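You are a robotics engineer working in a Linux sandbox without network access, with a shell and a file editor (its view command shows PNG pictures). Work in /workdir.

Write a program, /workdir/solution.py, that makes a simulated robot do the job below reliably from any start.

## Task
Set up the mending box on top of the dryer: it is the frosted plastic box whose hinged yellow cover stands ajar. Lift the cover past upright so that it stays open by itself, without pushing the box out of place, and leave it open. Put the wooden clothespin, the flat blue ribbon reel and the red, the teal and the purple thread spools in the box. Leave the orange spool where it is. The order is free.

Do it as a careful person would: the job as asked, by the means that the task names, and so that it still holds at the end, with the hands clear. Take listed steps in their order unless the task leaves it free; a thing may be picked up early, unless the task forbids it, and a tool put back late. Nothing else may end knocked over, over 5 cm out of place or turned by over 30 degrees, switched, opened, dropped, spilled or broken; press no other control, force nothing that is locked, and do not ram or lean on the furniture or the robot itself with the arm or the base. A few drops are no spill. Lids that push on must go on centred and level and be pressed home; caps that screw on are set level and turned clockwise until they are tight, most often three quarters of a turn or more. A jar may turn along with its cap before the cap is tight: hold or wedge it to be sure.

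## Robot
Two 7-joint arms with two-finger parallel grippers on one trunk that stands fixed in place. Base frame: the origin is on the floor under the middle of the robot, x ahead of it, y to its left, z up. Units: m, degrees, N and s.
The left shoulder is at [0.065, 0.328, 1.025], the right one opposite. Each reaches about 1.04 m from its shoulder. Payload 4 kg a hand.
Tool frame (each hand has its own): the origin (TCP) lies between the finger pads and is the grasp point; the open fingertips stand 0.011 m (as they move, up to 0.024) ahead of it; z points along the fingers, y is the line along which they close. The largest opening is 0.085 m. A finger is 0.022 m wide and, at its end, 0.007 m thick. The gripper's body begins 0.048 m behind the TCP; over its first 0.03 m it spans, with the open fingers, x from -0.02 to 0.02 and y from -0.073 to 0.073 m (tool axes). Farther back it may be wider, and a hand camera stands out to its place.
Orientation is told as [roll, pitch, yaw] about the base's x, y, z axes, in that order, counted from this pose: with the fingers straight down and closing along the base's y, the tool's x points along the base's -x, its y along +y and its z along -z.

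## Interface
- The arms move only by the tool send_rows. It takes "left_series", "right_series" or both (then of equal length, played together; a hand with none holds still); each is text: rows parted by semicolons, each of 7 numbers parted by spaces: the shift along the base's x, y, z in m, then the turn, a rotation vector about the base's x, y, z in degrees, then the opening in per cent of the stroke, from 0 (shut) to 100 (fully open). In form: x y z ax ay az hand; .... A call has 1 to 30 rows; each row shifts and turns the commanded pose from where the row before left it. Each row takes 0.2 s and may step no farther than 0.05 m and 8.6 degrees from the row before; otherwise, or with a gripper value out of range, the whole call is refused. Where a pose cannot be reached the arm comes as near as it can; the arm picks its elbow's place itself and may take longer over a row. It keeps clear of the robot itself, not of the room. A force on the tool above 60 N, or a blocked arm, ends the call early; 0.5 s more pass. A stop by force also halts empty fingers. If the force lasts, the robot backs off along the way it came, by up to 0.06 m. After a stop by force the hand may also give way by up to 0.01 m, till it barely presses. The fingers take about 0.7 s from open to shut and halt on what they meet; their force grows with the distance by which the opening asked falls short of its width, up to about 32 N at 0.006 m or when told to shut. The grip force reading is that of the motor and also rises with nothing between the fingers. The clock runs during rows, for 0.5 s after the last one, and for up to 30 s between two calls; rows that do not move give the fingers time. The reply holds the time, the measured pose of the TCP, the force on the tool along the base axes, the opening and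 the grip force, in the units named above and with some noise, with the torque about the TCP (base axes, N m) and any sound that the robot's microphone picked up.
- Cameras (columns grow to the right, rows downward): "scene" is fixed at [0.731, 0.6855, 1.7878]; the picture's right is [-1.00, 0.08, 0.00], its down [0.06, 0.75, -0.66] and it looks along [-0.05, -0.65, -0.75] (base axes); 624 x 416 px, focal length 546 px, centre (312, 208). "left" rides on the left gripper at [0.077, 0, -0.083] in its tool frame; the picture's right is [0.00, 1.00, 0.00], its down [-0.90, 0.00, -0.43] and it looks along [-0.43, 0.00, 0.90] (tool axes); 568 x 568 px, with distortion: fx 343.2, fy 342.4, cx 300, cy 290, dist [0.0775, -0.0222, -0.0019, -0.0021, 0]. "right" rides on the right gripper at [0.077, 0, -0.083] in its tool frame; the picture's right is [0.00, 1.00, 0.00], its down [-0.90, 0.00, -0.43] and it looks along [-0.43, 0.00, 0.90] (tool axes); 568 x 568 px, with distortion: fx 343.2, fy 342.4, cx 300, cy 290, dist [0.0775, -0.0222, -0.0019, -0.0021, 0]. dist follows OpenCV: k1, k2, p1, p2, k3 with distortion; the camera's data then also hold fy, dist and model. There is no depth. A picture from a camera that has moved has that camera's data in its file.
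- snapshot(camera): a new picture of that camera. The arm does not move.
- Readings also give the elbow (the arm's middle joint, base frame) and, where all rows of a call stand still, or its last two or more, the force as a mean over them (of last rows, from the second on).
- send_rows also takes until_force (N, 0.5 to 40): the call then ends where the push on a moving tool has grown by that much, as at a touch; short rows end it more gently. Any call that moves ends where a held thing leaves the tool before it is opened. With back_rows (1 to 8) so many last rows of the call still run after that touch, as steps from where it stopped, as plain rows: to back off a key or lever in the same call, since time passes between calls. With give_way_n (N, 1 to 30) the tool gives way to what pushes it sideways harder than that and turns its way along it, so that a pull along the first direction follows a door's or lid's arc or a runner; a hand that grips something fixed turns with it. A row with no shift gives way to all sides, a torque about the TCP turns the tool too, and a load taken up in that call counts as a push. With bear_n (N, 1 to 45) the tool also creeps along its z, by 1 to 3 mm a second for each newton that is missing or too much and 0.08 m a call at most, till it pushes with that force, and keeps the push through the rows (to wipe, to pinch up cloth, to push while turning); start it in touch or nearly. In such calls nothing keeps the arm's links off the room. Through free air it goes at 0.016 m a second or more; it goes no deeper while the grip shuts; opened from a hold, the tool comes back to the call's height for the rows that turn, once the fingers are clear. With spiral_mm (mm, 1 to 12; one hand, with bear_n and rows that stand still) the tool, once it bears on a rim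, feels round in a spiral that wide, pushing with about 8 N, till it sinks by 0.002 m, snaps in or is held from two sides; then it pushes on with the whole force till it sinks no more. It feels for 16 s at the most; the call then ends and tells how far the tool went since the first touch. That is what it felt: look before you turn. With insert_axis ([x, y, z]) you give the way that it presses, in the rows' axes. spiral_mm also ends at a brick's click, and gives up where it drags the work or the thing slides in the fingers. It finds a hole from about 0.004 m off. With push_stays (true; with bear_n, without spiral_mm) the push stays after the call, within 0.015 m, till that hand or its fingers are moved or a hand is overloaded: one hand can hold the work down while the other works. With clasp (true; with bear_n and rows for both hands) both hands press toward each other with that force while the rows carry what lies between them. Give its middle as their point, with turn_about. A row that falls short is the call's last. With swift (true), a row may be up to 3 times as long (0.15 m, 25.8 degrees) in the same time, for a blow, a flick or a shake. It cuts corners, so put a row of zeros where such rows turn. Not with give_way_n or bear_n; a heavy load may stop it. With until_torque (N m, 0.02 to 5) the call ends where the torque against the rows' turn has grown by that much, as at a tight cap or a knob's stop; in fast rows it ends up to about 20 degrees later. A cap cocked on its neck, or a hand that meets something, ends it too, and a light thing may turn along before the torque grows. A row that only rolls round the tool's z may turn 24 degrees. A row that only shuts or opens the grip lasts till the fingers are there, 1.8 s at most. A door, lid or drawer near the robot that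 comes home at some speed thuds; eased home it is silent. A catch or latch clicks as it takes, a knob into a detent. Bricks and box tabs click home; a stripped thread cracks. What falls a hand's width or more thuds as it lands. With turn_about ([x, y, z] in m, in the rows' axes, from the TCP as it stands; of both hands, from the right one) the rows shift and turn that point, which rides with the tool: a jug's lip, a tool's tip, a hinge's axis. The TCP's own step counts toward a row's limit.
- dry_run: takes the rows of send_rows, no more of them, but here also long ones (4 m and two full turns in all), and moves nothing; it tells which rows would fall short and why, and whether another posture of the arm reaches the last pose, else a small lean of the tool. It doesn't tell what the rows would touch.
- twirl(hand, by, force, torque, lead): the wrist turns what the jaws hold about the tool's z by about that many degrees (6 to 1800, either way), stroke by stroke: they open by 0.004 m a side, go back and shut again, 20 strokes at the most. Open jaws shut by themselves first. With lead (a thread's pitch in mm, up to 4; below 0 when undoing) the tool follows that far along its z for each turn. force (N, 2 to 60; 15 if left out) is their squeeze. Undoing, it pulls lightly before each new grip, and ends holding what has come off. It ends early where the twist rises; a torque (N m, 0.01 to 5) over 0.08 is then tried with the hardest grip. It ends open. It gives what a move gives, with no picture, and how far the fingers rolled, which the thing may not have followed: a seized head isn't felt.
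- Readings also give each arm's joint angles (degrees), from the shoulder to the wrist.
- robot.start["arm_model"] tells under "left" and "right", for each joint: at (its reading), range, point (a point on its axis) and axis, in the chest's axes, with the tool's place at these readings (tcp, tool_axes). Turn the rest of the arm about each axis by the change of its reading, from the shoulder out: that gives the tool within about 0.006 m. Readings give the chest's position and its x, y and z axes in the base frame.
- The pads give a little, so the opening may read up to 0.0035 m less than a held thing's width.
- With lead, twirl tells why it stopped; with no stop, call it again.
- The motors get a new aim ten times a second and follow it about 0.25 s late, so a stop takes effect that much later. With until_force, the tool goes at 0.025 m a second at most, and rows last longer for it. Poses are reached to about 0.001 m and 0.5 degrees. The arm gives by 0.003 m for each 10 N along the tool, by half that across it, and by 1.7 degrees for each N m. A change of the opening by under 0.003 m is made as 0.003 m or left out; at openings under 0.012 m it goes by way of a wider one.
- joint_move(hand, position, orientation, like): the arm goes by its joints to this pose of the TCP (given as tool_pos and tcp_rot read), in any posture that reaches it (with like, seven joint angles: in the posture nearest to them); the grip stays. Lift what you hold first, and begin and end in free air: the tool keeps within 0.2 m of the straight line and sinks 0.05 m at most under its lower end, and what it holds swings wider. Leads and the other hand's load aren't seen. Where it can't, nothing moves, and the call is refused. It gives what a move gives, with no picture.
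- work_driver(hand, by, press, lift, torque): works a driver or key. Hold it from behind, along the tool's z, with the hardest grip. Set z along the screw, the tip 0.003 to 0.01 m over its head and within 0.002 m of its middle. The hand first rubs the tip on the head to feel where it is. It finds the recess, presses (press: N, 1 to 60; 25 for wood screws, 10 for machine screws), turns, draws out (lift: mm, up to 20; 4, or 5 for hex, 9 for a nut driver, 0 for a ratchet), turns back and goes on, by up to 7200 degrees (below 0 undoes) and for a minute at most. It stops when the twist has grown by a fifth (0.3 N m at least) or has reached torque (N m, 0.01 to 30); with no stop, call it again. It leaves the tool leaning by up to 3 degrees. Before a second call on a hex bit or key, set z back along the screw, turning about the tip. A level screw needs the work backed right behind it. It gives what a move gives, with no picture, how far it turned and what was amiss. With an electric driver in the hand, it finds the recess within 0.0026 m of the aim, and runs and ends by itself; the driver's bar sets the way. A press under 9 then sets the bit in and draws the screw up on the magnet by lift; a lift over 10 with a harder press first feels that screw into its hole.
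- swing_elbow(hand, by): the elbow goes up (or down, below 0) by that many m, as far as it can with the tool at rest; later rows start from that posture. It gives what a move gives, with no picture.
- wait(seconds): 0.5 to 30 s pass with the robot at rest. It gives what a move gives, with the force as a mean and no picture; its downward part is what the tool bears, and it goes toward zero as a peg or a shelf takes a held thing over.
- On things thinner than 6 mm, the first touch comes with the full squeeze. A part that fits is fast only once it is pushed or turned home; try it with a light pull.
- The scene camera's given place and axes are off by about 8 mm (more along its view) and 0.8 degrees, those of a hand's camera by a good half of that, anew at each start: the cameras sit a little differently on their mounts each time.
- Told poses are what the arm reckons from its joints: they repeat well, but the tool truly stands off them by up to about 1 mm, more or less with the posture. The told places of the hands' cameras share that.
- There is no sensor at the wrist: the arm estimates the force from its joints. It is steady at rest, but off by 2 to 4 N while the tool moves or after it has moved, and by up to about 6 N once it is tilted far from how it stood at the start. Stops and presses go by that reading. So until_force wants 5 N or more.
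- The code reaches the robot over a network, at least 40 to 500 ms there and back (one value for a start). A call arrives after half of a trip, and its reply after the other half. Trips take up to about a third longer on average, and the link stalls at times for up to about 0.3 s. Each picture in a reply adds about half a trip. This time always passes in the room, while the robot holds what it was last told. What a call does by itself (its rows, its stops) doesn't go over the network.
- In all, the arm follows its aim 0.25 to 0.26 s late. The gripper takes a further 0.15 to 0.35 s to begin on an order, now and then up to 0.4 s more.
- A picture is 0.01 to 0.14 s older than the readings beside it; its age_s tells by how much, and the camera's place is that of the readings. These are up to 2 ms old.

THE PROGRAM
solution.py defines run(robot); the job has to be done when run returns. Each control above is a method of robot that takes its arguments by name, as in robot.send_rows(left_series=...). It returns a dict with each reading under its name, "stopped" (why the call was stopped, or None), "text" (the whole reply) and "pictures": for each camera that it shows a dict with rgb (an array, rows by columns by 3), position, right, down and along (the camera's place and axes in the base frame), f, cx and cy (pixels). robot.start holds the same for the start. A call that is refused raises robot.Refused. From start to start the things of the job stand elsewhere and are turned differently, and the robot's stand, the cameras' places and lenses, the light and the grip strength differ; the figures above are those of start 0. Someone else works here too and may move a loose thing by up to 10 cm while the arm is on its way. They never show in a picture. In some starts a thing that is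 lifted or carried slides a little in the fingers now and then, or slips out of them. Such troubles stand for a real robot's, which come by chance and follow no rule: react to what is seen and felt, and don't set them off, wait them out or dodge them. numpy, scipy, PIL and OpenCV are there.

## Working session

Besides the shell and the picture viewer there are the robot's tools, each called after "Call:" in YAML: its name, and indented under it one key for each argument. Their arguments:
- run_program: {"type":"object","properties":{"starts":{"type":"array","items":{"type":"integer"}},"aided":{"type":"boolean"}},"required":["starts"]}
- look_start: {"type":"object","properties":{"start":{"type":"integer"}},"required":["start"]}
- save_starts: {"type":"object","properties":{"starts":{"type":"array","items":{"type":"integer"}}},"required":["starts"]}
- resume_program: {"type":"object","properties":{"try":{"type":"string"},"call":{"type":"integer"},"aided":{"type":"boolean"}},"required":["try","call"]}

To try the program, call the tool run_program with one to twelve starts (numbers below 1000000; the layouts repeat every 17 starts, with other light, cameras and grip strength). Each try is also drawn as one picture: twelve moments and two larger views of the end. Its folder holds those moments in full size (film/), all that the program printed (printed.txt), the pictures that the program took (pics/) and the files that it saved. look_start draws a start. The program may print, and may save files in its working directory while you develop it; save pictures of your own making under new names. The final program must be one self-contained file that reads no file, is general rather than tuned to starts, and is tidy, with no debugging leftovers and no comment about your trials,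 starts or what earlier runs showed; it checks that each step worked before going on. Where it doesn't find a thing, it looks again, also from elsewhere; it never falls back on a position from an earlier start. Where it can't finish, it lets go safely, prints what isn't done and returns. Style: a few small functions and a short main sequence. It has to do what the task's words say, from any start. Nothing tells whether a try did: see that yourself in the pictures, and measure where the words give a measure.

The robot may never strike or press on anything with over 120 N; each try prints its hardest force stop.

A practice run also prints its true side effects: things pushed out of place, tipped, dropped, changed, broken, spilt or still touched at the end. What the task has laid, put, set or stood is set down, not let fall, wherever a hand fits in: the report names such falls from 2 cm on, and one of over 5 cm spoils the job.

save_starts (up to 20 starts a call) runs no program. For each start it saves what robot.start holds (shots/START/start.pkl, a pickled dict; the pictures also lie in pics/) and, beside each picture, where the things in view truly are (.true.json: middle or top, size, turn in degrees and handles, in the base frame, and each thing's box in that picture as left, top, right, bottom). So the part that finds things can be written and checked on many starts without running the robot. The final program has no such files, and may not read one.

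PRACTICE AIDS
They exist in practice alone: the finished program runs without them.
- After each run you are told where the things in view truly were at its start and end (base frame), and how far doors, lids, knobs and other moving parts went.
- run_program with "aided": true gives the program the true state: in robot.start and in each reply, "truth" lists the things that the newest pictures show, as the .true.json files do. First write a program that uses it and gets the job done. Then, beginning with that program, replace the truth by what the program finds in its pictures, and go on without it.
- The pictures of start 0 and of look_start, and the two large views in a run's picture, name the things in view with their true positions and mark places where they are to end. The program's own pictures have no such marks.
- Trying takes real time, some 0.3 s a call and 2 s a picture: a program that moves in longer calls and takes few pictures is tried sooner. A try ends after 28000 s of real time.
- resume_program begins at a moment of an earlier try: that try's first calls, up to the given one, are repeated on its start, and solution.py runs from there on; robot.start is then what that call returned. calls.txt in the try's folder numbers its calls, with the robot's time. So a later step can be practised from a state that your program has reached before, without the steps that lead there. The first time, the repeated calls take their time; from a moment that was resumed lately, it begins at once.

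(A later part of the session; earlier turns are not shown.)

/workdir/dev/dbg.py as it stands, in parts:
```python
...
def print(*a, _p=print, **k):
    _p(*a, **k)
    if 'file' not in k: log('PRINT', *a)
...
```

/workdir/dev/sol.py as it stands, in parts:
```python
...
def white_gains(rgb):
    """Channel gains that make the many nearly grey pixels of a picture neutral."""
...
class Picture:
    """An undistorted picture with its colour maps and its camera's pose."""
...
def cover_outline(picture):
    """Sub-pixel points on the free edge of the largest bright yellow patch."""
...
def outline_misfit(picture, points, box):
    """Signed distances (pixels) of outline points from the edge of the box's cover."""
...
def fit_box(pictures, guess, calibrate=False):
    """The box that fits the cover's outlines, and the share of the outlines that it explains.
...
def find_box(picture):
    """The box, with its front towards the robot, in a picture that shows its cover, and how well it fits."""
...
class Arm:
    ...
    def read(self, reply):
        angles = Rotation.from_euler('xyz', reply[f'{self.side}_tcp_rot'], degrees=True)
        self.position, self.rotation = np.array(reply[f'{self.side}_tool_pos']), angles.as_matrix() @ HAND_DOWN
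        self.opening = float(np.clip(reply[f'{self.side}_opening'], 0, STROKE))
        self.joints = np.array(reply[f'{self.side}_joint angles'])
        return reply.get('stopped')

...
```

Call:
run_program:
  starts: [2004,2005,2006,2007,2008,2009,2010,2011,2012,2013,2014,2015]

```text
start 2004: the program ran to its end; ended at 385 s after 138 calls; force stops 0; side effects: none; picture: runs/016_start2004/film.png
truly, at the start (base frame, m): freezer box lid middle [0.867, 0.01, 1.105], turned to 28.8 degrees (shut 0.0, open 125.0); clothespin middle [0.648, -0.19, 0.983], turned -90.0 degrees; freezer box middle [0.863, 0.014, 1.025], turned -135.0 degrees; ribbon reel middle [0.777, -0.373, 0.99], turned -103.0 degrees; thread spool middle [0.98, 0.136, 1.002], turned -90.0 degrees; thread spool middle [0.734, -0.051, 1.002], turned 106.0 degrees; thread spool middle [0.718, 0.1, 1.002], turned -18.0 degrees; clothespin jaw middle [0.651, -0.19, 0.991], turned to -0.0 degrees (shut 0.0, open 16.0); dryer program dial middle [0.627, 0.209, 0.902], turned to 0.0 degrees (shut 0.0, open 315.0); dryer more dry key middle [0.51, 0.081, 0.873], slid to -0.0 (shut 0.0, open 0.002); dryer start key middle [0.569, 0.14, 0.851], slid to -0.0 (shut 0.0, open 0.002); dryer low heat key middle [0.47, 0.041, 0.873], slid to -0.0 (shut 0.0, open 0.002); dryer chime key middle [0.429, 0.001, 0.873], slid to -0.0 (shut 0.0, open 0.002); dryer power key middle [0.691, 0.262, 0.851], slid to -0.0 (shut 0.0, open 0.002)
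truly, at the end (base frame, m): freezer box lid middle [0.93, -0.051, 1.131], turned to 118.3 degrees (shut 0.0, open 125.0); clothespin middle [0.855, -0.023, 0.988], turned 180.0 degrees; freezer box middle [0.865, 0.014, 1.025], turned -135.0 degrees; ribbon reel middle [0.886, 0.007, 0.994], turned -84.0 degrees; thread spool middle [0.818, -0.02, 1.006], turned -134.0 degrees; thread spool middle [0.906, 0.01, 1.026], turned 119.0 degrees; thread spool middle [0.87, 0.023, 1.026], turned -30.0 degrees; dryer program dial middle [0.627, 0.209, 0.902], turned to 0.0 degrees (shut 0.0, open 315.0)
truly, parts that move: freezer box lid turns from 0 (shut) to 125 (open) degrees: 28.8 at the start, 28.8 to 118.3 on the way, 118.3 at the end; clothespin jaw turns from 0 (shut) to 16 (open) degrees: -0 at the start, -0 to -0 on the way, -0 at the end; dryer program dial turns from 0 (shut) to 315 (open) degrees: 0 at the start, 0 to 0 on the way, 0 at the end; dryer more dry key slides from 0 (shut) to 2 (open) mm: -0 at the start, -0 to -0 on the way, -0 at the end; dryer start key slides from 0 (shut) to 2 (open) mm: -0 at the start, -0 to -0 on the way, -0 at the end; dryer low heat key slides from 0 (shut) to 2 (open) mm: -0 at the start, -0 to -0 on the way, -0 at the end; dryer chime key slides from 0 (shut) to 2 (open) mm: -0 at the start, -0 to -0 on the way, -0 at the end; dryer power key slides from 0 (shut) to 2 (open) mm: -0 at the start, -0 to -0 on the way, -0 at the end
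Done.

start 2005: the program ran to its end; ended at 417 s after 159 calls; force stops 0; side effects: none; picture: runs/016_start2005/film.png
truly, at the start (base frame, m): freezer box lid middle [0.856, 0.07, 1.105], turned to 28.8 degrees (shut 0.0, open 125.0); clothespin middle [0.903, -0.114, 0.983], turned 98.0 degrees; freezer box middle [0.85, 0.07, 1.025], turned -90.0 degrees; ribbon reel middle [0.797, -0.252, 0.99], turned -77.0 degrees; thread spool middle [0.956, 0.31, 1.002], turned 130.0 degrees; thread spool middle [0.689, -0.124, 1.002], turned 94.0 degrees; thread spool middle [0.811, 0.186, 1.002], turned 52.0 degrees; dryer chime key middle [0.553, -0.246, 0.873], slid to -0.0 (shut 0.0, open 0.002); dryer low heat key middle [0.553, -0.189, 0.873], slid to -0.0 (shut 0.0, open 0.002); washer chime key middle [0.553, 0.49, 0.873], slid to -0.0 (shut 0.0, open 0.002); dryer more dry key middle [0.553, -0.132, 0.873], slid to -0.0 (shut 0.0, open 0.002); washer soak key middle [0.553, 0.547, 0.873], slid to -0.0 (shut 0.0, open 0.002); dryer power key middle [0.553, 0.124, 0.851], slid to -0.0 (shut 0.0, open 0.002); dryer program dial middle [0.546, 0.041, 0.902], turned to 0.0 degrees (shut 0.0, open 315.0); washer hot key middle [0.553, 0.604, 0.873], slid to -0.0 (shut 0.0, open 0.002); dryer start key middle [0.553, -0.049, 0.851], slid to -0.0 (shut 0.0, open 0.002)
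truly, at the end (base frame, m): freezer box lid middle [0.944, 0.07, 1.13], turned to 119.1 degrees (shut 0.0, open 125.0); clothespin middle [0.867, 0.088, 1.007], turned 98.0 degrees; freezer box middle [0.851, 0.07, 1.025], turned -90.0 degrees; ribbon reel middle [0.859, 0.069, 0.994], turned -21.0 degrees; thread spool middle [0.839, 0.06, 1.026], turned 124.0 degrees; thread spool middle [0.883, 0.021, 1.006], turned 93.0 degrees; thread spool middle [0.875, 0.059, 1.026], turned 94.0 degrees; dryer chime key middle [0.553, -0.246, 0.873], slid to -0.0 (shut 0.0, open 0.002); dryer low heat key middle [0.553, -0.189, 0.873], slid to -0.0 (shut 0.0, open 0.002)
truly, parts that move: freezer box lid turns from 0 (shut) to 125 (open) degrees: 28.8 at the start, 28.8 to 119.1 on the way, 119.1 at the end; dryer chime key slides from 0 (shut) to 2 (open) mm: -0 at the start, -0 to -0 on the way, -0 at the end; dryer low heat key slides from 0 (shut) to 2 (open) mm: -0 at the start, -0 to -0 on the way, -0 at the end; washer chime key slides from 0 (shut) to 2 (open) mm: -0 at the start, -0 to -0 on the way, -0 at the end; dryer more dry key slides from 0 (shut) to 2 (open) mm: -0 at the start, -0 to -0 on the way, -0 at the end; washer soak key slides from 0 (shut) to 2 (open) mm: -0 at the start, -0 to -0 on the way, -0 at the end; dryer power key slides from 0 (shut) to 2 (open) mm: -0 at the start, -0 to -0 on the way, -0 at the end; dryer program dial turns from 0 (shut) to 315 (open) degrees: 0 at the start, 0 to 0 on the way, 0 at the end
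Done.

start 2006: the program ran to its end; ended at 437 s after 157 calls; force stops 0; side effects: none; picture: runs/016_start2006/film.png
truly, at the start (base frame, m): freezer box lid middle [0.856, 0.12, 1.105], turned to 28.8 degrees (shut 0.0, open 125.0); clothespin middle [0.802, -0.182, 0.983], turned 136.0 degrees; freezer box middle [0.85, 0.12, 1.025], turned -90.0 degrees; ribbon reel middle [0.73, 0.052, 0.99], turned 158.0 degrees; thread spool middle [0.819, 0.317, 1.002], turned 148.0 degrees; thread spool middle [0.9, -0.206, 1.002], turned -45.0 degrees; thread spool middle [0.686, 0.13, 1.002], turned -52.0 degrees; dryer chime key middle [0.553, -0.196, 0.873], slid to -0.0 (shut 0.0, open 0.002); dryer power key middle [0.553, 0.174, 0.851], slid to -0.0 (shut 0.0, open 0.002); dryer low heat key middle [0.553, -0.139, 0.873], slid to -0.0 (shut 0.0, open 0.002); washer chime key middle [0.553, 0.54, 0.873], slid to -0.0 (shut 0.0, open 0.002); dryer program dial middle [0.546, 0.091, 0.902], turned to 0.0 degrees (shut 0.0, open 315.0); dryer more dry key middle [0.553, -0.082, 0.873], slid to -0.0 (shut 0.0, open 0.002); washer soak key middle [0.553, 0.597, 0.873], slid to -0.0 (shut 0.0, open 0.002); washer hot key middle [0.553, 0.654, 0.873], slid to -0.0 (shut 0.0, open 0.002)
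truly, at the end (base frame, m): freezer box lid middle [0.943, 0.12, 1.13], turned to 118.6 degrees (shut 0.0, open 125.0); clothespin middle [0.854, 0.142, 1.007], turned 94.0 degrees; freezer box middle [0.851, 0.12, 1.025], turned -90.0 degrees; ribbon reel middle [0.854, 0.121, 0.994], turned 177.0 degrees; thread spool middle [0.835, 0.117, 1.026], turned 155.0 degrees; thread spool middle [0.88, 0.072, 1.006], turned -29.0 degrees; thread spool middle [0.872, 0.115, 1.026], turned -54.0 degrees; dryer chime key middle [0.553, -0.196, 0.873], slid to -0.0 (shut 0.0, open 0.002)
truly, parts that move: freezer box lid turns from 0 (shut) to 125 (open) degrees: 28.8 at the start, 28.8 to 118.6 on the way, 118.6 at the end; dryer chime key slides from 0 (shut) to 2 (open) mm: -0 at the start, -0 to -0 on the way, -0 at the end; dryer power key slides from 0 (shut) to 2 (open) mm: -0 at the start, -0 to -0 on the way, -0 at the end; dryer low heat key slides from 0 (shut) to 2 (open) mm: -0 at the start, -0 to -0 on the way, -0 at the end; washer chime key slides from 0 (shut) to 2 (open) mm: -0 at the start, -0 to -0 on the way, -0 at the end; dryer program dial turns from 0 (shut) to 315 (open) degrees: 0 at the start, 0 to 0 on the way, 0 at the end; dryer more dry key slides from 0 (shut) to 2 (open) mm: -0 at the start, -0 to -0 on the way, -0 at the end; washer soak key slides from 0 (shut) to 2 (open) mm: -0 at the start, -0 to -0 on the way, -0 at the end
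Done.

start 2007: the program ran to its end; ended at 325 s after 122 calls; force stops 0; side effects: none; picture: runs/016_start2007/film.png
truly, at the start (base frame, m): freezer box lid middle [0.556, 0.57, 1.105], turned to 28.8 degrees (shut 0.0, open 125.0); clothespin middle [0.54, 0.405, 0.983], turned -73.0 degrees; freezer box middle [0.55, 0.57, 1.025], turned -90.0 degrees; ribbon reel middle [0.806, 0.245, 0.99], turned 114.0 degrees; thread spool middle [0.609, 0.802, 1.002], turned -44.0 degrees; thread spool middle [0.582, 0.3, 1.002], turned 86.0 degrees; thread spool middle [0.454, 0.629, 1.002], turned 99.0 degrees; dryer program dial middle [0.246, 0.541, 0.902], turned to 0.0 degrees (shut 0.0, open 315.0); dryer power key middle [0.253, 0.624, 0.851], slid to -0.0 (shut 0.0, open 0.002); dryer start key middle [0.253, 0.451, 0.851], slid to -0.0 (shut 0.0, open 0.002); dryer more dry key middle [0.253, 0.368, 0.873], slid to -0.0 (shut 0.0, open 0.002); utility sponge middle [0.6, -0.63, 0.931]
truly, at the end (base frame, m): freezer box lid middle [0.642, 0.57, 1.131], turned to 117.6 degrees (shut 0.0, open 125.0); freezer box middle [0.551, 0.57, 1.025], turned -90.0 degrees; ribbon reel middle [0.551, 0.571, 0.994], turned 103.0 degrees; thread spool middle [0.529, 0.574, 1.026], turned -85.0 degrees; thread spool middle [0.577, 0.619, 1.006], turned 135.0 degrees; thread spool middle [0.564, 0.581, 1.026], turned 100.0 degrees; clothespin jaw middle [0.552, 0.552, 1.015], turned to -0.0 degrees (shut 0.0, open 16.0); dryer more dry key middle [0.253, 0.368, 0.873], slid to -0.0 (shut 0.0, open 0.002); dryer low heat key middle [0.253, 0.311, 0.873], slid to -0.0 (shut 0.0, open 0.002); dryer chime key middle [0.253, 0.254, 0.873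], slid to -0.0 (shut 0.0, open 0.002); dryer program dial middle [0.246, 0.541, 0.902], turned to 0.0 degrees (shut 0.0, open 315.0); dryer start key middle [0.253, 0.451, 0.851], slid to -0.0 (shut 0.0, open 0.002)
truly, parts that move: freezer box lid turns from 0 (shut) to 125 (open) degrees: 28.8 at the start, 28.8 to 117.6 on the way, 117.6 at the end; dryer program dial turns from 0 (shut) to 315 (open) degrees: 0 at the start, 0 to 0 on the way, 0 at the end; dryer power key slides from 0 (shut) to 2 (open) mm: -0 at the start, -0 to -0 on the way, -0 at the end; dryer start key slides from 0 (shut) to 2 (open) mm: -0 at the start, -0 to -0 on the way, -0 at the end; dryer more dry key slides from 0 (shut) to 2 (open) mm: -0 at the start, -0 to -0 on the way, -0 at the end; clothespin jaw turns from 0 (shut) to 16 (open) degrees: -0 at the start, -0 to -0 on the way, -0 at the end; dryer chime key slides from 0 (shut) to 2 (open) mm: -0 at the start, -0 to -0 on the way, -0 at the end; dryer low heat key slides from 0 (shut) to 2 (open) mm: -0 at the start, -0 to -0 on the way, -0 at the end
Done.

start 2008: the program ran to its end; ended at 386 s after 140 calls; force stops 0; side effects: none; picture: runs/016_start2008/film.png
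truly, at the start (base frame, m): freezer box lid middle [0.856, 0.12, 1.105], turned to 28.8 degrees (shut 0.0, open 125.0); clothespin middle [0.68, 0.186, 0.983], turned -29.0 degrees; freezer box middle [0.85, 0.12, 1.025], turned -90.0 degrees; ribbon reel middle [0.939, -0.065, 0.99], turned -108.0 degrees; thread spool middle [0.699, 0.27, 1.002], turned -68.0 degrees; thread spool middle [0.745, -0.125, 1.002], turned -126.0 degrees; thread spool middle [0.886, 0.369, 1.002], turned -36.0 degrees; dryer chime key middle [0.553, -0.196, 0.873], slid to -0.0 (shut 0.0, open 0.002); clothespin jaw middle [0.681, 0.188, 0.991], turned to -0.0 degrees (shut 0.0, open 16.0); dryer power key middle [0.553, 0.174, 0.851], slid to -0.0 (shut 0.0, open 0.002); dryer low heat key middle [0.553, -0.139, 0.873], slid to -0.0 (shut 0.0, open 0.002); washer chime key middle [0.553, 0.54, 0.873], slid to -0.0 (shut 0.0, open 0.002); dryer program dial middle [0.546, 0.091, 0.902], turned to 0.0 degrees (shut 0.0, open 315.0); dryer more dry key middle [0.553, -0.082, 0.873], slid to -0.0 (shut 0.0, open 0.002); washer soak key middle [0.553, 0.597, 0.873], slid to -0.0 (shut 0.0, open 0.002); washer hot key middle [0.553, 0.654, 0.873], slid to -0.0 (shut 0.0, open 0.002)
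truly, at the end (base frame, m): freezer box lid middle [0.943, 0.12, 1.13], turned to 118.8 degrees (shut 0.0, open 125.0); clothespin middle [0.869, 0.141, 1.007], turned -80.0 degrees; freezer box middle [0.85, 0.12, 1.025], turned -90.0 degrees; ribbon reel middle [0.861, 0.121, 0.994], turned -62.0 degrees; thread spool middle [0.842, 0.111, 1.026], turned -70.0 degrees; thread spool middle [0.88, 0.071, 1.006], turned -138.0 degrees; thread spool middle [0.876, 0.109, 1.026], turned -44.0 degrees; dryer chime key middle [0.553, -0.196, 0.873], slid to -0.0 (shut 0.0, open 0.002)
truly, parts that move: freezer box lid turns from 0 (shut) to 125 (open) degrees: 28.8 at the start, 28.8 to 118.8 on the way, 118.8 at the end; dryer chime key slides from 0 (shut) to 2 (open) mm: -0 at the start, -0 to -0 on the way, -0 at the end; clothespin jaw turns from 0 (shut) to 16 (open) degrees: -0 at the start, -0 to -0 on the way, -0 at the end; dryer power key slides from 0 (shut) to 2 (open) mm: -0 at the start, -0 to -0 on the way, -0 at the end; dryer low heat key slides from 0 (shut) to 2 (open) mm: -0 at the start, -0 to -0 on the way, -0 at the end; washer chime key slides from 0 (shut) to 2 (open) mm: -0 at the start, -0 to -0 on the way, -0 at the end; dryer program dial turns from 0 (shut) to 315 (open) degrees: 0 at the start, 0 to 0 on the way, 0 at the end; dryer more dry key slides from 0 (shut) to 2 (open) mm: -0 at the start, -0 to -0 on the way, -0 at the end
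Done.

start 2009: the program ran to its end; ended at 363 s after 140 calls; force stops 0; side effects: none; picture: runs/016_start2009/film.png
truly, at the start (base frame, m): freezer box lid middle [0.856, 0.07, 1.105], turned to 28.8 degrees (shut 0.0, open 125.0); clothespin middle [0.708, 0.138, 0.983], turned -86.0 degrees; freezer box middle [0.85, 0.07, 1.025], turned -90.0 degrees; ribbon reel middle [0.986, -0.277, 0.99], turned 124.0 degrees; thread spool middle [0.842, 0.288, 1.002], turned -65.0 degrees; thread spool middle [0.752, 0.039, 1.002], turned 66.0 degrees; thread spool middle [0.699, 0.039, 1.002], turned -101.0 degrees; dryer chime key middle [0.553, -0.246, 0.873], slid to -0.0 (shut 0.0, open 0.002); dryer low heat key middle [0.553, -0.189, 0.873], slid to -0.0 (shut 0.0, open 0.002); washer chime key middle [0.553, 0.49, 0.873], slid to -0.0 (shut 0.0, open 0.002); dryer more dry key middle [0.553, -0.132, 0.873], slid to -0.0 (shut 0.0, open 0.002); washer soak key middle [0.553, 0.547, 0.873], slid to -0.0 (shut 0.0, open 0.002); dryer power key middle [0.553, 0.124, 0.851], slid to -0.0 (shut 0.0, open 0.002); dryer program dial middle [0.546, 0.041, 0.902], turned to 0.0 degrees (shut 0.0, open 315.0); washer hot key middle [0.553, 0.604, 0.873], slid to -0.0 (shut 0.0, open 0.002); clothespin jaw middle [0.71, 0.138, 0.991], turned to -0.0 degrees (shut 0.0, open 16.0)
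truly, at the end (base frame, m): freezer box lid middle [0.943, 0.07, 1.131], turned to 117.8 degrees (shut 0.0, open 125.0); freezer box middle [0.851, 0.07, 1.025], turned -90.0 degrees; ribbon reel middle [0.858, 0.071, 0.994], turned 178.0 degrees; thread spool middle [0.837, 0.061, 1.026], turned -70.0 degrees; thread spool middle [0.881, 0.024, 1.006], turned 36.0 degrees; thread spool middle [0.875, 0.064, 1.026], turned -89.0 degrees; dryer chime key middle [0.553, -0.246, 0.873], slid to -0.0 (shut 0.0, open 0.002); dryer low heat key middle [0.553, -0.189, 0.873], slid to -0.0 (shut 0.0, open 0.002)
truly, parts that move: freezer box lid turns from 0 (shut) to 125 (open) degrees: 28.8 at the start, 28.8 to 117.8 on the way, 117.8 at the end; dryer chime key slides from 0 (shut) to 2 (open) mm: -0 at the start, -0 to -0 on the way, -0 at the end; dryer low heat key slides from 0 (shut) to 2 (open) mm: -0 at the start, -0 to -0 on the way, -0 at the end; washer chime key slides from 0 (shut) to 2 (open) mm: -0 at the start, -0 to -0 on the way, -0 at the end; dryer more dry key slides from 0 (shut) to 2 (open) mm: -0 at the start, -0 to -0 on the way, -0 at the end; washer soak key slides from 0 (shut) to 2 (open) mm: -0 at the start, -0 to -0 on the way, -0 at the end; dryer power key slides from 0 (shut) to 2 (open) mm: -0 at the start, -0 to -0 on the way, -0 at the end; dryer program dial turns from 0 (shut) to 315 (open) degrees: 0 at the start, 0 to 0 on the way, 0 at the end
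Done.

start 2010: the program ran to its end; ended at 408 s after 137 calls; force stops 0; side effects: none; picture: runs/016_start2010/film.png
truly, at the start (base frame, m): freezer box lid middle [0.867, 0.01, 1.105], turned to 28.8 degrees (shut 0.0, open 125.0); clothespin middle [0.641, -0.074, 0.983], turned -38.0 degrees; freezer box middle [0.863, 0.014, 1.025], turned -135.0 degrees; ribbon reel middle [0.756, -0.22, 0.99], turned 54.0 degrees; thread spool middle [0.812, 0.197, 1.002], turned 103.0 degrees; thread spool middle [0.8, -0.273, 1.002], turned 9.0 degrees; thread spool middle [0.948, 0.098, 1.002], turned 158.0 degrees; dryer program dial middle [0.627, 0.209, 0.902], turned to 0.0 degrees (shut 0.0, open 315.0); dryer more dry key middle [0.51, 0.081, 0.873], slid to -0.0 (shut 0.0, open 0.002); dryer start key middle [0.569, 0.14, 0.851], slid to -0.0 (shut 0.0, open 0.002); clothespin jaw middle [0.643, -0.072, 0.991], turned to -0.0 degrees (shut 0.0, open 16.0); dryer low heat key middle [0.47, 0.041, 0.873], slid to -0.0 (shut 0.0, open 0.002); dryer chime key middle [0.429, 0.001, 0.873], slid to -0.0 (shut 0.0, open 0.002); dryer power key middle [0.691, 0.262, 0.851], slid to -0.0 (shut 0.0, open 0.002)
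truly, at the end (base frame, m): freezer box lid middle [0.93, -0.054, 1.131], turned to 117.5 degrees (shut 0.0, open 125.0); clothespin middle [0.865, -0.014, 1.007], turned 53.0 degrees; freezer box middle [0.865, 0.01, 1.025], turned -134.0 degrees; ribbon reel middle [0.878, 0.003, 0.994], turned 51.0 degrees; thread spool middle [0.849, -0.05, 1.006], turned 60.0 degrees; thread spool middle [0.896, -0.005, 1.026], turned 24.0 degrees; thread spool middle [0.864, 0.016, 1.026], turned 173.0 degrees; dryer program dial middle [0.627, 0.209, 0.902], turned to 0.0 degrees (shut 0.0, open 315.0)
truly, parts that move: freezer box lid turns from 0 (shut) to 125 (open) degrees: 28.8 at the start, 28.8 to 117.5 on the way, 117.5 at the end; dryer program dial turns from 0 (shut) to 315 (open) degrees: 0 at the start, 0 to 0 on the way, 0 at the end; dryer more dry key slides from 0 (shut) to 2 (open) mm: -0 at the start, -0 to -0 on the way, -0 at the end; dryer start key slides from 0 (shut) to 2 (open) mm: -0 at the start, -0 to -0 on the way, -0 at the end; clothespin jaw turns from 0 (shut) to 16 (open) degrees: -0 at the start, -0 to 0.2 on the way, -0 at the end; dryer low heat key slides from 0 (shut) to 2 (open) mm: -0 at the start, -0 to -0 on the way, -0 at the end; dryer chime key slides from 0 (shut) to 2 (open) mm: -0 at the start, -0 to -0 on the way, -0 at the end; dryer power key slides from 0 (shut) to 2 (open) mm: -0 at the start, -0 to -0 on the way, -0 at the end
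Done.

start 2011: the program ran to its end; ended at 494 s after 174 calls; force stops 0; side effects: none; picture: runs/016_start2011/film.png
truly, at the start (base frame, m): freezer box lid middle [0.796, 0.01, 1.105], turned to 28.8 degrees (shut 0.0, open 125.0); clothespin middle [0.725, 0.17, 0.983], turned -59.0 degrees; freezer box middle [0.792, 0.014, 1.025], turned -135.0 degrees; ribbon reel middle [0.828, -0.269, 0.99], turned -52.0 degrees; thread spool middle [0.904, 0.221, 1.002], turned 32.0 degrees; thread spool middle [0.798, -0.187, 1.002], turned -39.0 degrees; thread spool middle [0.965, 0.057, 1.002], turned 24.0 degrees; dryer program dial middle [0.556, 0.209, 0.902], turned to 0.0 degrees (shut 0.0, open 315.0); dryer start key middle [0.498, 0.14, 0.851], slid to -0.0 (shut 0.0, open 0.002); dryer more dry key middle [0.439, 0.081, 0.873], slid to -0.0 (shut 0.0, open 0.002); dryer power key middle [0.62, 0.262, 0.851], slid to -0.0 (shut 0.0, open 0.002); dryer low heat key middle [0.399, 0.041, 0.873], slid to -0.0 (shut 0.0, open 0.002); clothespin jaw middle [0.727, 0.172, 0.991], turned to -0.0 degrees (shut 0.0, open 16.0)
truly, at the end (base frame, m): freezer box lid middle [0.858, -0.052, 1.13], turned to 119.0 degrees (shut 0.0, open 125.0); freezer box middle [0.792, 0.014, 1.025], turned -135.0 degrees; ribbon reel middle [0.795, 0.012, 0.994], turned -3.0 degrees; thread spool middle [0.784, 0.034, 1.026], turned -9.0 degrees; thread spool middle [0.845, 0.027, 1.006], turned 0.0 degrees; thread spool middle [0.811, 0.008, 1.026], turned 42.0 degrees; dryer program dial middle [0.556, 0.209, 0.902], turned to 0.0 degrees (shut 0.0, open 315.0)
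truly, parts that move: freezer box lid turns from 0 (shut) to 125 (open) degrees: 28.8 at the start, 28.8 to 119 on the way, 119 at the end; dryer program dial turns from 0 (shut) to 315 (open) degrees: 0 at the start, 0 to 0 on the way, 0 at the end; dryer start key slides from 0 (shut) to 2 (open) mm: -0 at the start, -0 to -0 on the way, -0 at the end; dryer more dry key slides from 0 (shut) to 2 (open) mm: -0 at the start, -0 to -0 on the way, -0 at the end; dryer power key slides from 0 (shut) to 2 (open) mm: -0 at the start, -0 to -0 on the way, -0 at the end; dryer low heat key slides from 0 (shut) to 2 (open) mm: -0 at the start, -0 to -0 on the way, -0 at the end; clothespin jaw turns from 0 (shut) to 16 (open) degrees: -0 at the start, -0 to -0 on the way, -0 at the end
Done.

start 2012: the program ran to its end; ended at 412 s after 154 calls; force stops 0; side effects: none; picture: runs/016_start2012/film.png
truly, at the start (base frame, m): freezer box lid middle [0.796, 0.01, 1.105], turned to 28.8 degrees (shut 0.0, open 125.0); clothespin middle [0.65, 0.03, 0.983], turned -138.0 degrees; freezer box middle [0.792, 0.014, 1.025], turned -135.0 degrees; ribbon reel middle [0.775, -0.342, 0.99], turned -150.0 degrees; thread spool middle [0.991, -0.007, 1.002], turned -24.0 degrees; thread spool middle [0.746, -0.151, 1.002], turned 4.0 degrees; thread spool middle [0.738, 0.19, 1.002], turned -36.0 degrees; dryer program dial middle [0.556, 0.209, 0.902], turned to 0.0 degrees (shut 0.0, open 315.0); dryer start key middle [0.498, 0.14, 0.851], slid to -0.0 (shut 0.0, open 0.002); dryer more dry key middle [0.439, 0.081, 0.873], slid to -0.0 (shut 0.0, open 0.002); dryer power key middle [0.62, 0.262, 0.851], slid to -0.0 (shut 0.0, open 0.002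); dryer low heat key middle [0.399, 0.041, 0.873], slid to -0.0 (shut 0.0, open 0.002); clothespin jaw middle [0.651, 0.029, 0.991], turned to -0.0 degrees (shut 0.0, open 16.0)
truly, at the end (base frame, m): freezer box lid middle [0.857, -0.051, 1.131], turned to 118.4 degrees (shut 0.0, open 125.0); clothespin middle [0.785, -0.008, 1.007], turned -141.0 degrees; freezer box middle [0.792, 0.014, 1.025], turned -135.0 degrees; ribbon reel middle [0.794, 0.012, 0.994], turned -129.0 degrees; thread spool middle [0.774, 0.04, 1.018], turned -171.0 degrees; thread spool middle [0.847, 0.026, 1.006], turned 26.0 degrees; thread spool middle [0.812, 0.01, 1.026], turned -49.0 degrees; dryer program dial middle [0.556, 0.209, 0.902], turned to 0.0 degrees (shut 0.0, open 315.0)
truly, parts that move: freezer box lid turns from 0 (shut) to 125 (open) degrees: 28.8 at the start, 28.8 to 118.4 on the way, 118.4 at the end; dryer program dial turns from 0 (shut) to 315 (open) degrees: 0 at the start, 0 to 0 on the way, 0 at the end; dryer start key slides from 0 (shut) to 2 (open) mm: -0 at the start, -0 to -0 on the way, -0 at the end; dryer more dry key slides from 0 (shut) to 2 (open) mm: -0 at the start, -0 to -0 on the way, -0 at the end; dryer power key slides from 0 (shut) to 2 (open) mm: -0 at the start, -0 to -0 on the way, -0 at the end; dryer low heat key slides from 0 (shut) to 2 (open) mm: -0 at the start, -0 to -0 on the way, -0 at the end; clothespin jaw turns from 0 (shut) to 16 (open) degrees: -0 at the start, -0 to 3.8 on the way, -0 at the end; washer water valve turns from -90 (shut) to 0 (open) degrees: 0 at the start, 0 to 0 on the way, 0 at the end
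Done.

start 2013: the program ran to its end; ended at 403 s after 139 calls; force stops 0; side effects: none; picture: runs/016_start2013/film.png
truly, at the start (base frame, m): freezer box lid middle [0.856, 0.12, 1.105], turned to 28.8 degrees (shut 0.0, open 125.0); clothespin middle [0.913, -0.021, 0.983], turned -97.0 degrees; freezer box middle [0.85, 0.12, 1.025], turned -90.0 degrees; ribbon reel middle [1.05, -0.191, 0.99], turned 135.0 degrees; thread spool middle [0.724, 0.171, 1.002], turned -118.0 degrees; thread spool middle [0.743, -0.106, 1.002], turned -165.0 degrees; thread spool middle [0.946, 0.35, 1.002], turned 170.0 degrees; dryer chime key middle [0.553, -0.196, 0.873], slid to -0.0 (shut 0.0, open 0.002); dryer power key middle [0.553, 0.174, 0.851], slid to -0.0 (shut 0.0, open 0.002); dryer low heat key middle [0.553, -0.139, 0.873], slid to -0.0 (shut 0.0, open 0.002); washer chime key middle [0.553, 0.54, 0.873], slid to -0.0 (shut 0.0, open 0.002); dryer program dial middle [0.546, 0.091, 0.902], turned to 0.0 degrees (shut 0.0, open 315.0); dryer more dry key middle [0.553, -0.082, 0.873], slid to -0.0 (shut 0.0, open 0.002); washer soak key middle [0.553, 0.597, 0.873], slid to -0.0 (shut 0.0, open 0.002); washer hot key middle [0.553, 0.654, 0.873], slid to -0.0 (shut 0.0, open 0.002)
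truly, at the end (base frame, m): freezer box lid middle [0.944, 0.12, 1.13], turned to 119.1 degrees (shut 0.0, open 125.0); freezer box middle [0.851, 0.12, 1.025], turned -90.0 degrees; ribbon reel middle [0.858, 0.118, 0.994], turned 178.0 degrees; thread spool middle [0.837, 0.111, 1.026], turned -107.0 degrees; thread spool middle [0.88, 0.07, 1.006], turned 174.0 degrees; thread spool middle [0.878, 0.11, 1.026], turned 135.0 degrees; dryer chime key middle [0.553, -0.196, 0.873], slid to -0.0 (shut 0.0, open 0.002); washer chime key middle [0.553, 0.54, 0.873], slid to -0.0 (shut 0.0, open 0.002)
truly, parts that move: freezer box lid turns from 0 (shut) to 125 (open) degrees: 28.8 at the start, 28.8 to 119.1 on the way, 119.1 at the end; dryer chime key slides from 0 (shut) to 2 (open) mm: -0 at the start, -0 to -0 on the way, -0 at the end; dryer power key slides from 0 (shut) to 2 (open) mm: -0 at the start, -0 to -0 on the way, -0 at the end; dryer low heat key slides from 0 (shut) to 2 (open) mm: -0 at the start, -0 to -0 on the way, -0 at the end; washer chime key slides from 0 (shut) to 2 (open) mm: -0 at the start, -0 to -0 on the way, -0 at the end; dryer program dial turns from 0 (shut) to 315 (open) degrees: 0 at the start, 0 to 0 on the way, 0 at the end; dryer more dry key slides from 0 (shut) to 2 (open) mm: -0 at the start, -0 to -0 on the way, -0 at the end; washer soak key slides from 0 (shut) to 2 (open) mm: -0 at the start, -0 to -0 on the way, -0 at the end
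Done.

start 2014: the program ran to its end; ended at 376 s after 139 calls; force stops 0; side effects: none; picture: runs/016_start2014/film.png
truly, at the start (base frame, m): freezer box lid middle [0.856, 0.07, 1.105], turned to 28.8 degrees (shut 0.0, open 125.0); clothespin middle [0.76, -0.252, 0.983], turned 20.0 degrees; freezer box middle [0.85, 0.07, 1.025], turned -90.0 degrees; ribbon reel middle [0.956, -0.248, 0.99], turned -59.0 degrees; thread spool middle [0.874, 0.314, 1.002], turned -48.0 degrees; thread spool middle [0.884, -0.099, 1.002], turned 100.0 degrees; thread spool middle [0.762, 0.282, 1.002], turned -44.0 degrees; dryer chime key middle [0.553, -0.246, 0.873], slid to -0.0 (shut 0.0, open 0.002); dryer low heat key middle [0.553, -0.189, 0.873], slid to -0.0 (shut 0.0, open 0.002); washer chime key middle [0.553, 0.49, 0.873], slid to -0.0 (shut 0.0, open 0.002); dryer more dry key middle [0.553, -0.132, 0.873], slid to -0.0 (shut 0.0, open 0.002); washer soak key middle [0.553, 0.547, 0.873], slid to -0.0 (shut 0.0, open 0.002); dryer power key middle [0.553, 0.124, 0.851], slid to -0.0 (shut 0.0, open 0.002); dryer program dial middle [0.546, 0.041, 0.902], turned to 0.0 degrees (shut 0.0, open 315.0); washer hot key middle [0.553, 0.604, 0.873], slid to -0.0 (shut 0.0, open 0.002); clothespin jaw middle [0.759, -0.25, 0.991], turned to -0.0 degrees (shut 0.0, open 16.0)
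truly, at the end (base frame, m): freezer box lid middle [0.943, 0.07, 1.13], turned to 118.6 degrees (shut 0.0, open 125.0); clothespin middle [0.867, 0.092, 1.007], turned 96.0 degrees; freezer box middle [0.85, 0.07, 1.025], turned -90.0 degrees; ribbon reel middle [0.859, 0.073, 0.994], turned -1.0 degrees; thread spool middle [0.837, 0.064, 1.026], turned -53.0 degrees; thread spool middle [0.879, 0.021, 1.006], turned 121.0 degrees; thread spool middle [0.874, 0.066, 1.026], turned -89.0 degrees; dryer chime key middle [0.553, -0.246, 0.873], slid to -0.0 (shut 0.0, open 0.002); dryer low heat key middle [0.553, -0.189, 0.873], slid to -0.0 (shut 0.0, open 0.002)
truly, parts that move: freezer box lid turns from 0 (shut) to 125 (open) degrees: 28.8 at the start, 28.8 to 118.6 on the way, 118.6 at the end; dryer chime key slides from 0 (shut) to 2 (open) mm: -0 at the start, -0 to -0 on the way, -0 at the end; dryer low heat key slides from 0 (shut) to 2 (open) mm: -0 at the start, -0 to -0 on the way, -0 at the end; washer chime key slides from 0 (shut) to 2 (open) mm: -0 at the start, -0 to -0 on the way, -0 at the end; dryer more dry key slides from 0 (shut) to 2 (open) mm: -0 at the start, -0 to -0 on the way, -0 at the end; washer soak key slides from 0 (shut) to 2 (open) mm: -0 at the start, -0 to -0 on the way, -0 at the end; dryer power key slides from 0 (shut) to 2 (open) mm: -0 at the start, -0 to -0 on the way, -0 at the end; dryer program dial turns from 0 (shut) to 315 (open) degrees: 0 at the start, 0 to 0 on the way, 0 at the end
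Done.

start 2015: the program ran to its end; ended at 622 s after 224 calls; force stops 0; side effects: none; picture: runs/016_start2015/film.png
truly, at the start (base frame, m): freezer box lid middle [0.856, 0.07, 1.105], turned to 28.8 degrees (shut 0.0, open 125.0); clothespin middle [0.753, 0.139, 0.983], turned 153.0 degrees; freezer box middle [0.85, 0.07, 1.025], turned -90.0 degrees; ribbon reel middle [0.855, -0.206, 0.99], turned -146.0 degrees; thread spool middle [0.979, 0.053, 1.002], turned -17.0 degrees; thread spool middle [0.746, -0.102, 1.002], turned 9.0 degrees; thread spool middle [0.877, 0.233, 1.002], turned 33.0 degrees; dryer chime key middle [0.553, -0.246, 0.873], slid to -0.0 (shut 0.0, open 0.002); dryer low heat key middle [0.553, -0.189, 0.873], slid to -0.0 (shut 0.0, open 0.002); washer chime key middle [0.553, 0.49, 0.873], slid to -0.0 (shut 0.0, open 0.002); dryer more dry key middle [0.553, -0.132, 0.873], slid to -0.0 (shut 0.0, open 0.002); washer soak key middle [0.553, 0.547, 0.873], slid to -0.0 (shut 0.0, open 0.002); dryer power key middle [0.553, 0.124, 0.851], slid to -0.0 (shut 0.0, open 0.002); dryer program dial middle [0.546, 0.041, 0.902], turned to 0.0 degrees (shut 0.0, open 315.0); washer hot key middle [0.553, 0.604, 0.873], slid to -0.0 (shut 0.0, open 0.002); dryer start key middle [0.553, -0.049, 0.851], slid to -0.0 (shut 0.0, open 0.002)
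truly, at the end (base frame, m): freezer box lid middle [0.945, 0.069, 1.131], turned to 118.1 degrees (shut 0.0, open 125.0); freezer box middle [0.853, 0.071, 1.025], turned -91.0 degrees; ribbon reel middle [0.862, 0.073, 0.994], turned -124.0 degrees; thread spool middle [0.842, 0.064, 1.026], turned -2.0 degrees; thread spool middle [0.883, 0.023, 1.006], turned -4.0 degrees; thread spool middle [0.877, 0.061, 1.026], turned 18.0 degrees; dryer chime key middle [0.553, -0.246, 0.873], slid to -0.0 (shut 0.0, open 0.002); washer chime key middle [0.553, 0.49, 0.873], slid to -0.0 (shut 0.0, open 0.002); dryer low heat key middle [0.553, -0.189, 0.873], slid to -0.0 (shut 0.0, open 0.002); washer soak key middle [0.553, 0.547, 0.873], slid to -0.0 (shut 0.0, open 0.002)
truly, parts that move: freezer box lid turns from 0 (shut) to 125 (open) degrees: 28.8 at the start, 28.6 to 118.1 on the way, 118.1 at the end; dryer chime key slides from 0 (shut) to 2 (open) mm: -0 at the start, -0 to -0 on the way, -0 at the end; dryer low heat key slides from 0 (shut) to 2 (open) mm: -0 at the start, -0 to -0 on the way, -0 at the end; washer chime key slides from 0 (shut) to 2 (open) mm: -0 at the start, -0 to -0 on the way, -0 at the end; dryer more dry key slides from 0 (shut) to 2 (open) mm: -0 at the start, -0 to -0 on the way, -0 at the end; washer soak key slides from 0 (shut) to 2 (open) mm: -0 at the start, -0 to -0 on the way, -0 at the end; dryer power key slides from 0 (shut) to 2 (open) mm: -0 at the start, -0 to -0 on the way, -0 at the end; dryer program dial turns from 0 (shut) to 315 (open) degrees: 0 at the start, 0 to 0 on the way, 0 at the end
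Trouble: the pictures of the box do not agree
Done.
```

```bash
cd /workdir; md5sum solution.py; cat > dev/ends.py <<'EOF'
"""ends.py RUNPREFIX : the last hand-camera look into the box for each try -> dev/m1.png"""
import sys,glob,cv2,numpy as np
ims=[]
for d in sorted(glob.glob(f'/workdir/runs/{sys.argv[1]}*')):
    f=sorted(glob.glob(d+'/pics/*_left.png'))[-1]
    im=cv2.resize(cv2.imread(f)[170:430,170:430],(320,320),interpolation=cv2.INTER_CUBIC)
    cv2.putText(im,d.split('start')[-1],(5,22),0,.7,(0,0,255),2); ims.append(im)
while len(ims)%4: ims.append(ims[0]*0)
cv2.imwrite('/workdir/dev/m1.png',np.vstack([np.hstack(ims[i:i+4]) for i in range(0,len(ims),4)]))
EOF
python3 dev/ends.py 016; ls runs/016_start2015/pics | grep png | head -30 | tr '\n' ' '
```

```text
b0b32b6c76ceca80699bf701be823ec1  solution.py
000_left.png 000_right.png 000_scene.png 007_scene.png 008_scene.png 012_right.png 015_right.png 019_right.png 023_right.png 030_left.png 033_left.png 037_left.png 041_left.png 045_scene.png 046_scene.png 050_right.png 053_right.png 057_right.png 061_right.png 068_left.png 071_left.png 075_left.png 079_left.png 085_right.png 091_right.png 093_right.png 099_right.png 106_left.png 113_left.png 119_right.png 
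```

View /workdir/dev/m1.png

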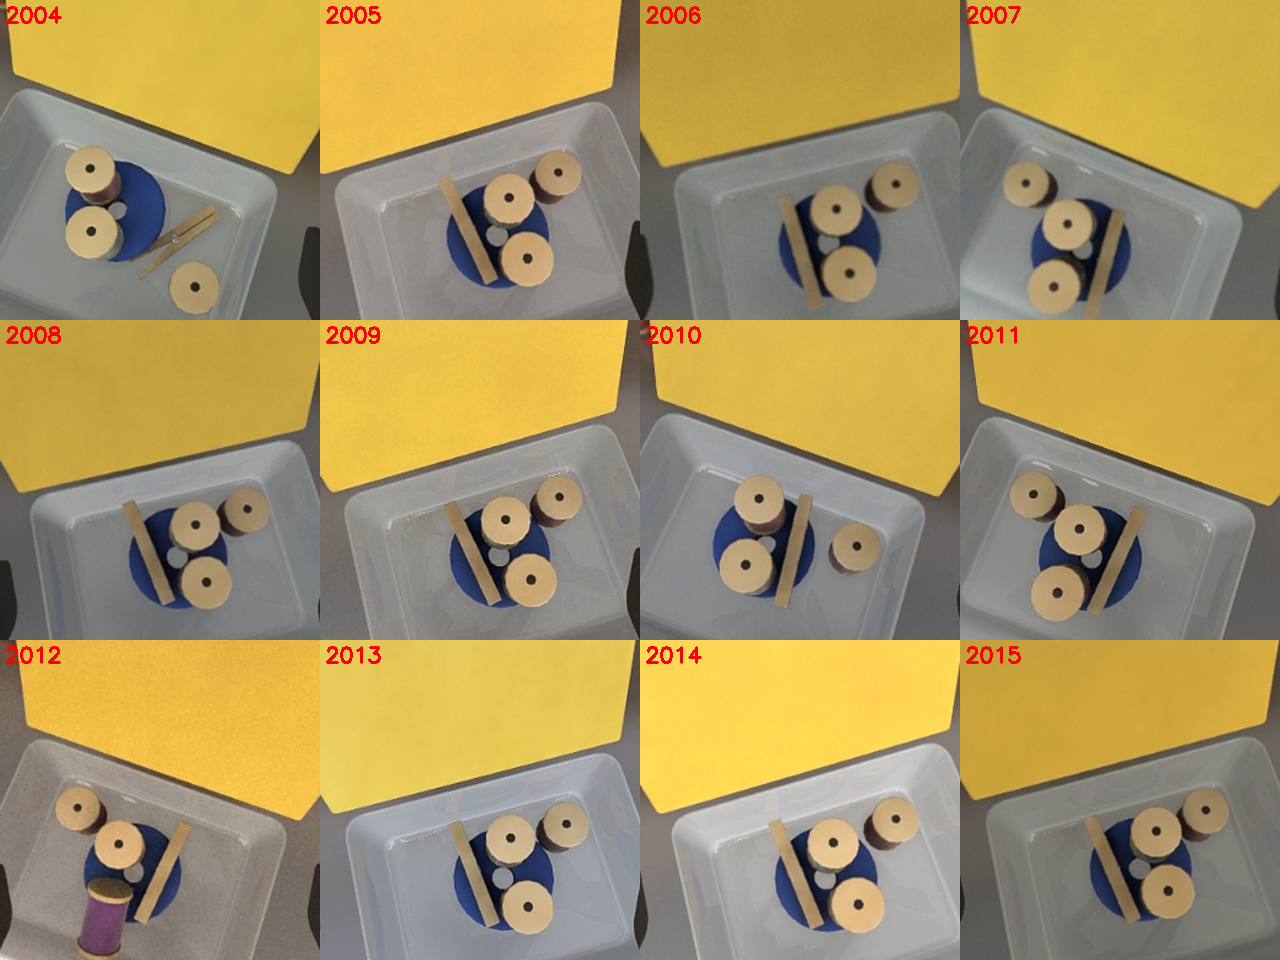

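```bash
cd /workdir/dev; export OMP_NUM_THREADS=1 OPENBLAS_NUM_THREADS=1; cat > t19.py <<'EOF'
"""t19.py RUN.. : redo the survey fit from a run's saved pictures"""
import sys,glob,json
exec(''.join(open(f'/workdir/dev/{f}.py').read() for f in ('p1_shapes','p2_sight','p3_find','p4_plan','p5_act','p6_job')))
np.set_printoptions(precision=3,suppress=True,linewidth=190)
def load(f):
    d=json.load(open(f[:-4]+'.json')); d['rgb']=cv2.imread(f)[...,::-1].copy(); return d
def survey_pictures(d,skip=0):
    fs=sorted(glob.glob(d+'/pics/*.png')); cam=lambda f:f[:-4].split('_')[-1]
    gains={cam(f):white_gains(load(f)['rgb']) for f in fs[:3]}; mounts={c:np.zeros(6) for c in gains}
    fs=fs[3+skip:]; n=9 if cam(fs[2])=='right' else 5
    return [Picture(load(f),cam(f),gains[cam(f)],mounts) for f in fs[1:1+n]]
if __name__=='__main__':
  for d in [g for a in sys.argv[1:] for g in sorted(glob.glob(f'/workdir/runs/{a}*'))]:
    P=survey_pictures(d); b0,s0=find_box(P[0]); b1,s1=fit_box(P[1:],b0); b,s=fit_box(P,b1,True)
    print(d[-9:],b0.values,'%.2f'%s0,b.values,'%.2f'%s,[(len(o),round(float(np.mean(abs(outline_misfit(p,o,b))<1.5)),2)) for p in P for o in [cover_outline(p)]])
  ims=[]
  for p in P:
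    im=np.clip(p.rgb,0,255).astype('uint8').copy(); o=cover_outline(p)
    for u,e in zip(o,outline_misfit(p,o,b)): cv2.circle(im,tuple(u.astype(int)),3,(255,0,0) if abs(e)>1.5 else (0,255,0),-1)
    ims.append(cv2.resize(im,(400,400),interpolation=cv2.INTER_AREA))
  cv2.imwrite('m0.png',np.vstack([np.hstack(ims[i:i+3]) for i in (0,3,6)])[...,::-1])
EOF
python3 t19.py 016_start2015; cat ../runs/016_start2015/pics/012_right.json | head -c 600
```

```text
start2015 [ 0.883  0.092 -2.107 26.837] 0.97 [ 0.85   0.069  0.015 29.119] 0.82 [(64, 0.97), (293, 0.78), (284, 0.57), (267, 0.98), (270, 0.81), (251, 0.81), (299, 0.86), (248, 0.78), (258, 0.94)]
{"position": [0.7797, 0.016, 1.2992], "right": [-0.1321, -0.8981, -0.4195], "down": [-0.8751, 0.3044, -0.3762], "along": [0.4656, 0.3174, -0.8262], "f": 343.2, "cx": 300.0, "cy": 290.0, "fy": 342.4, "dist": [0.0775, -0.0222, -0.0019, -0.0021, 0], "model": "radial", "age_s": 0.048}
```

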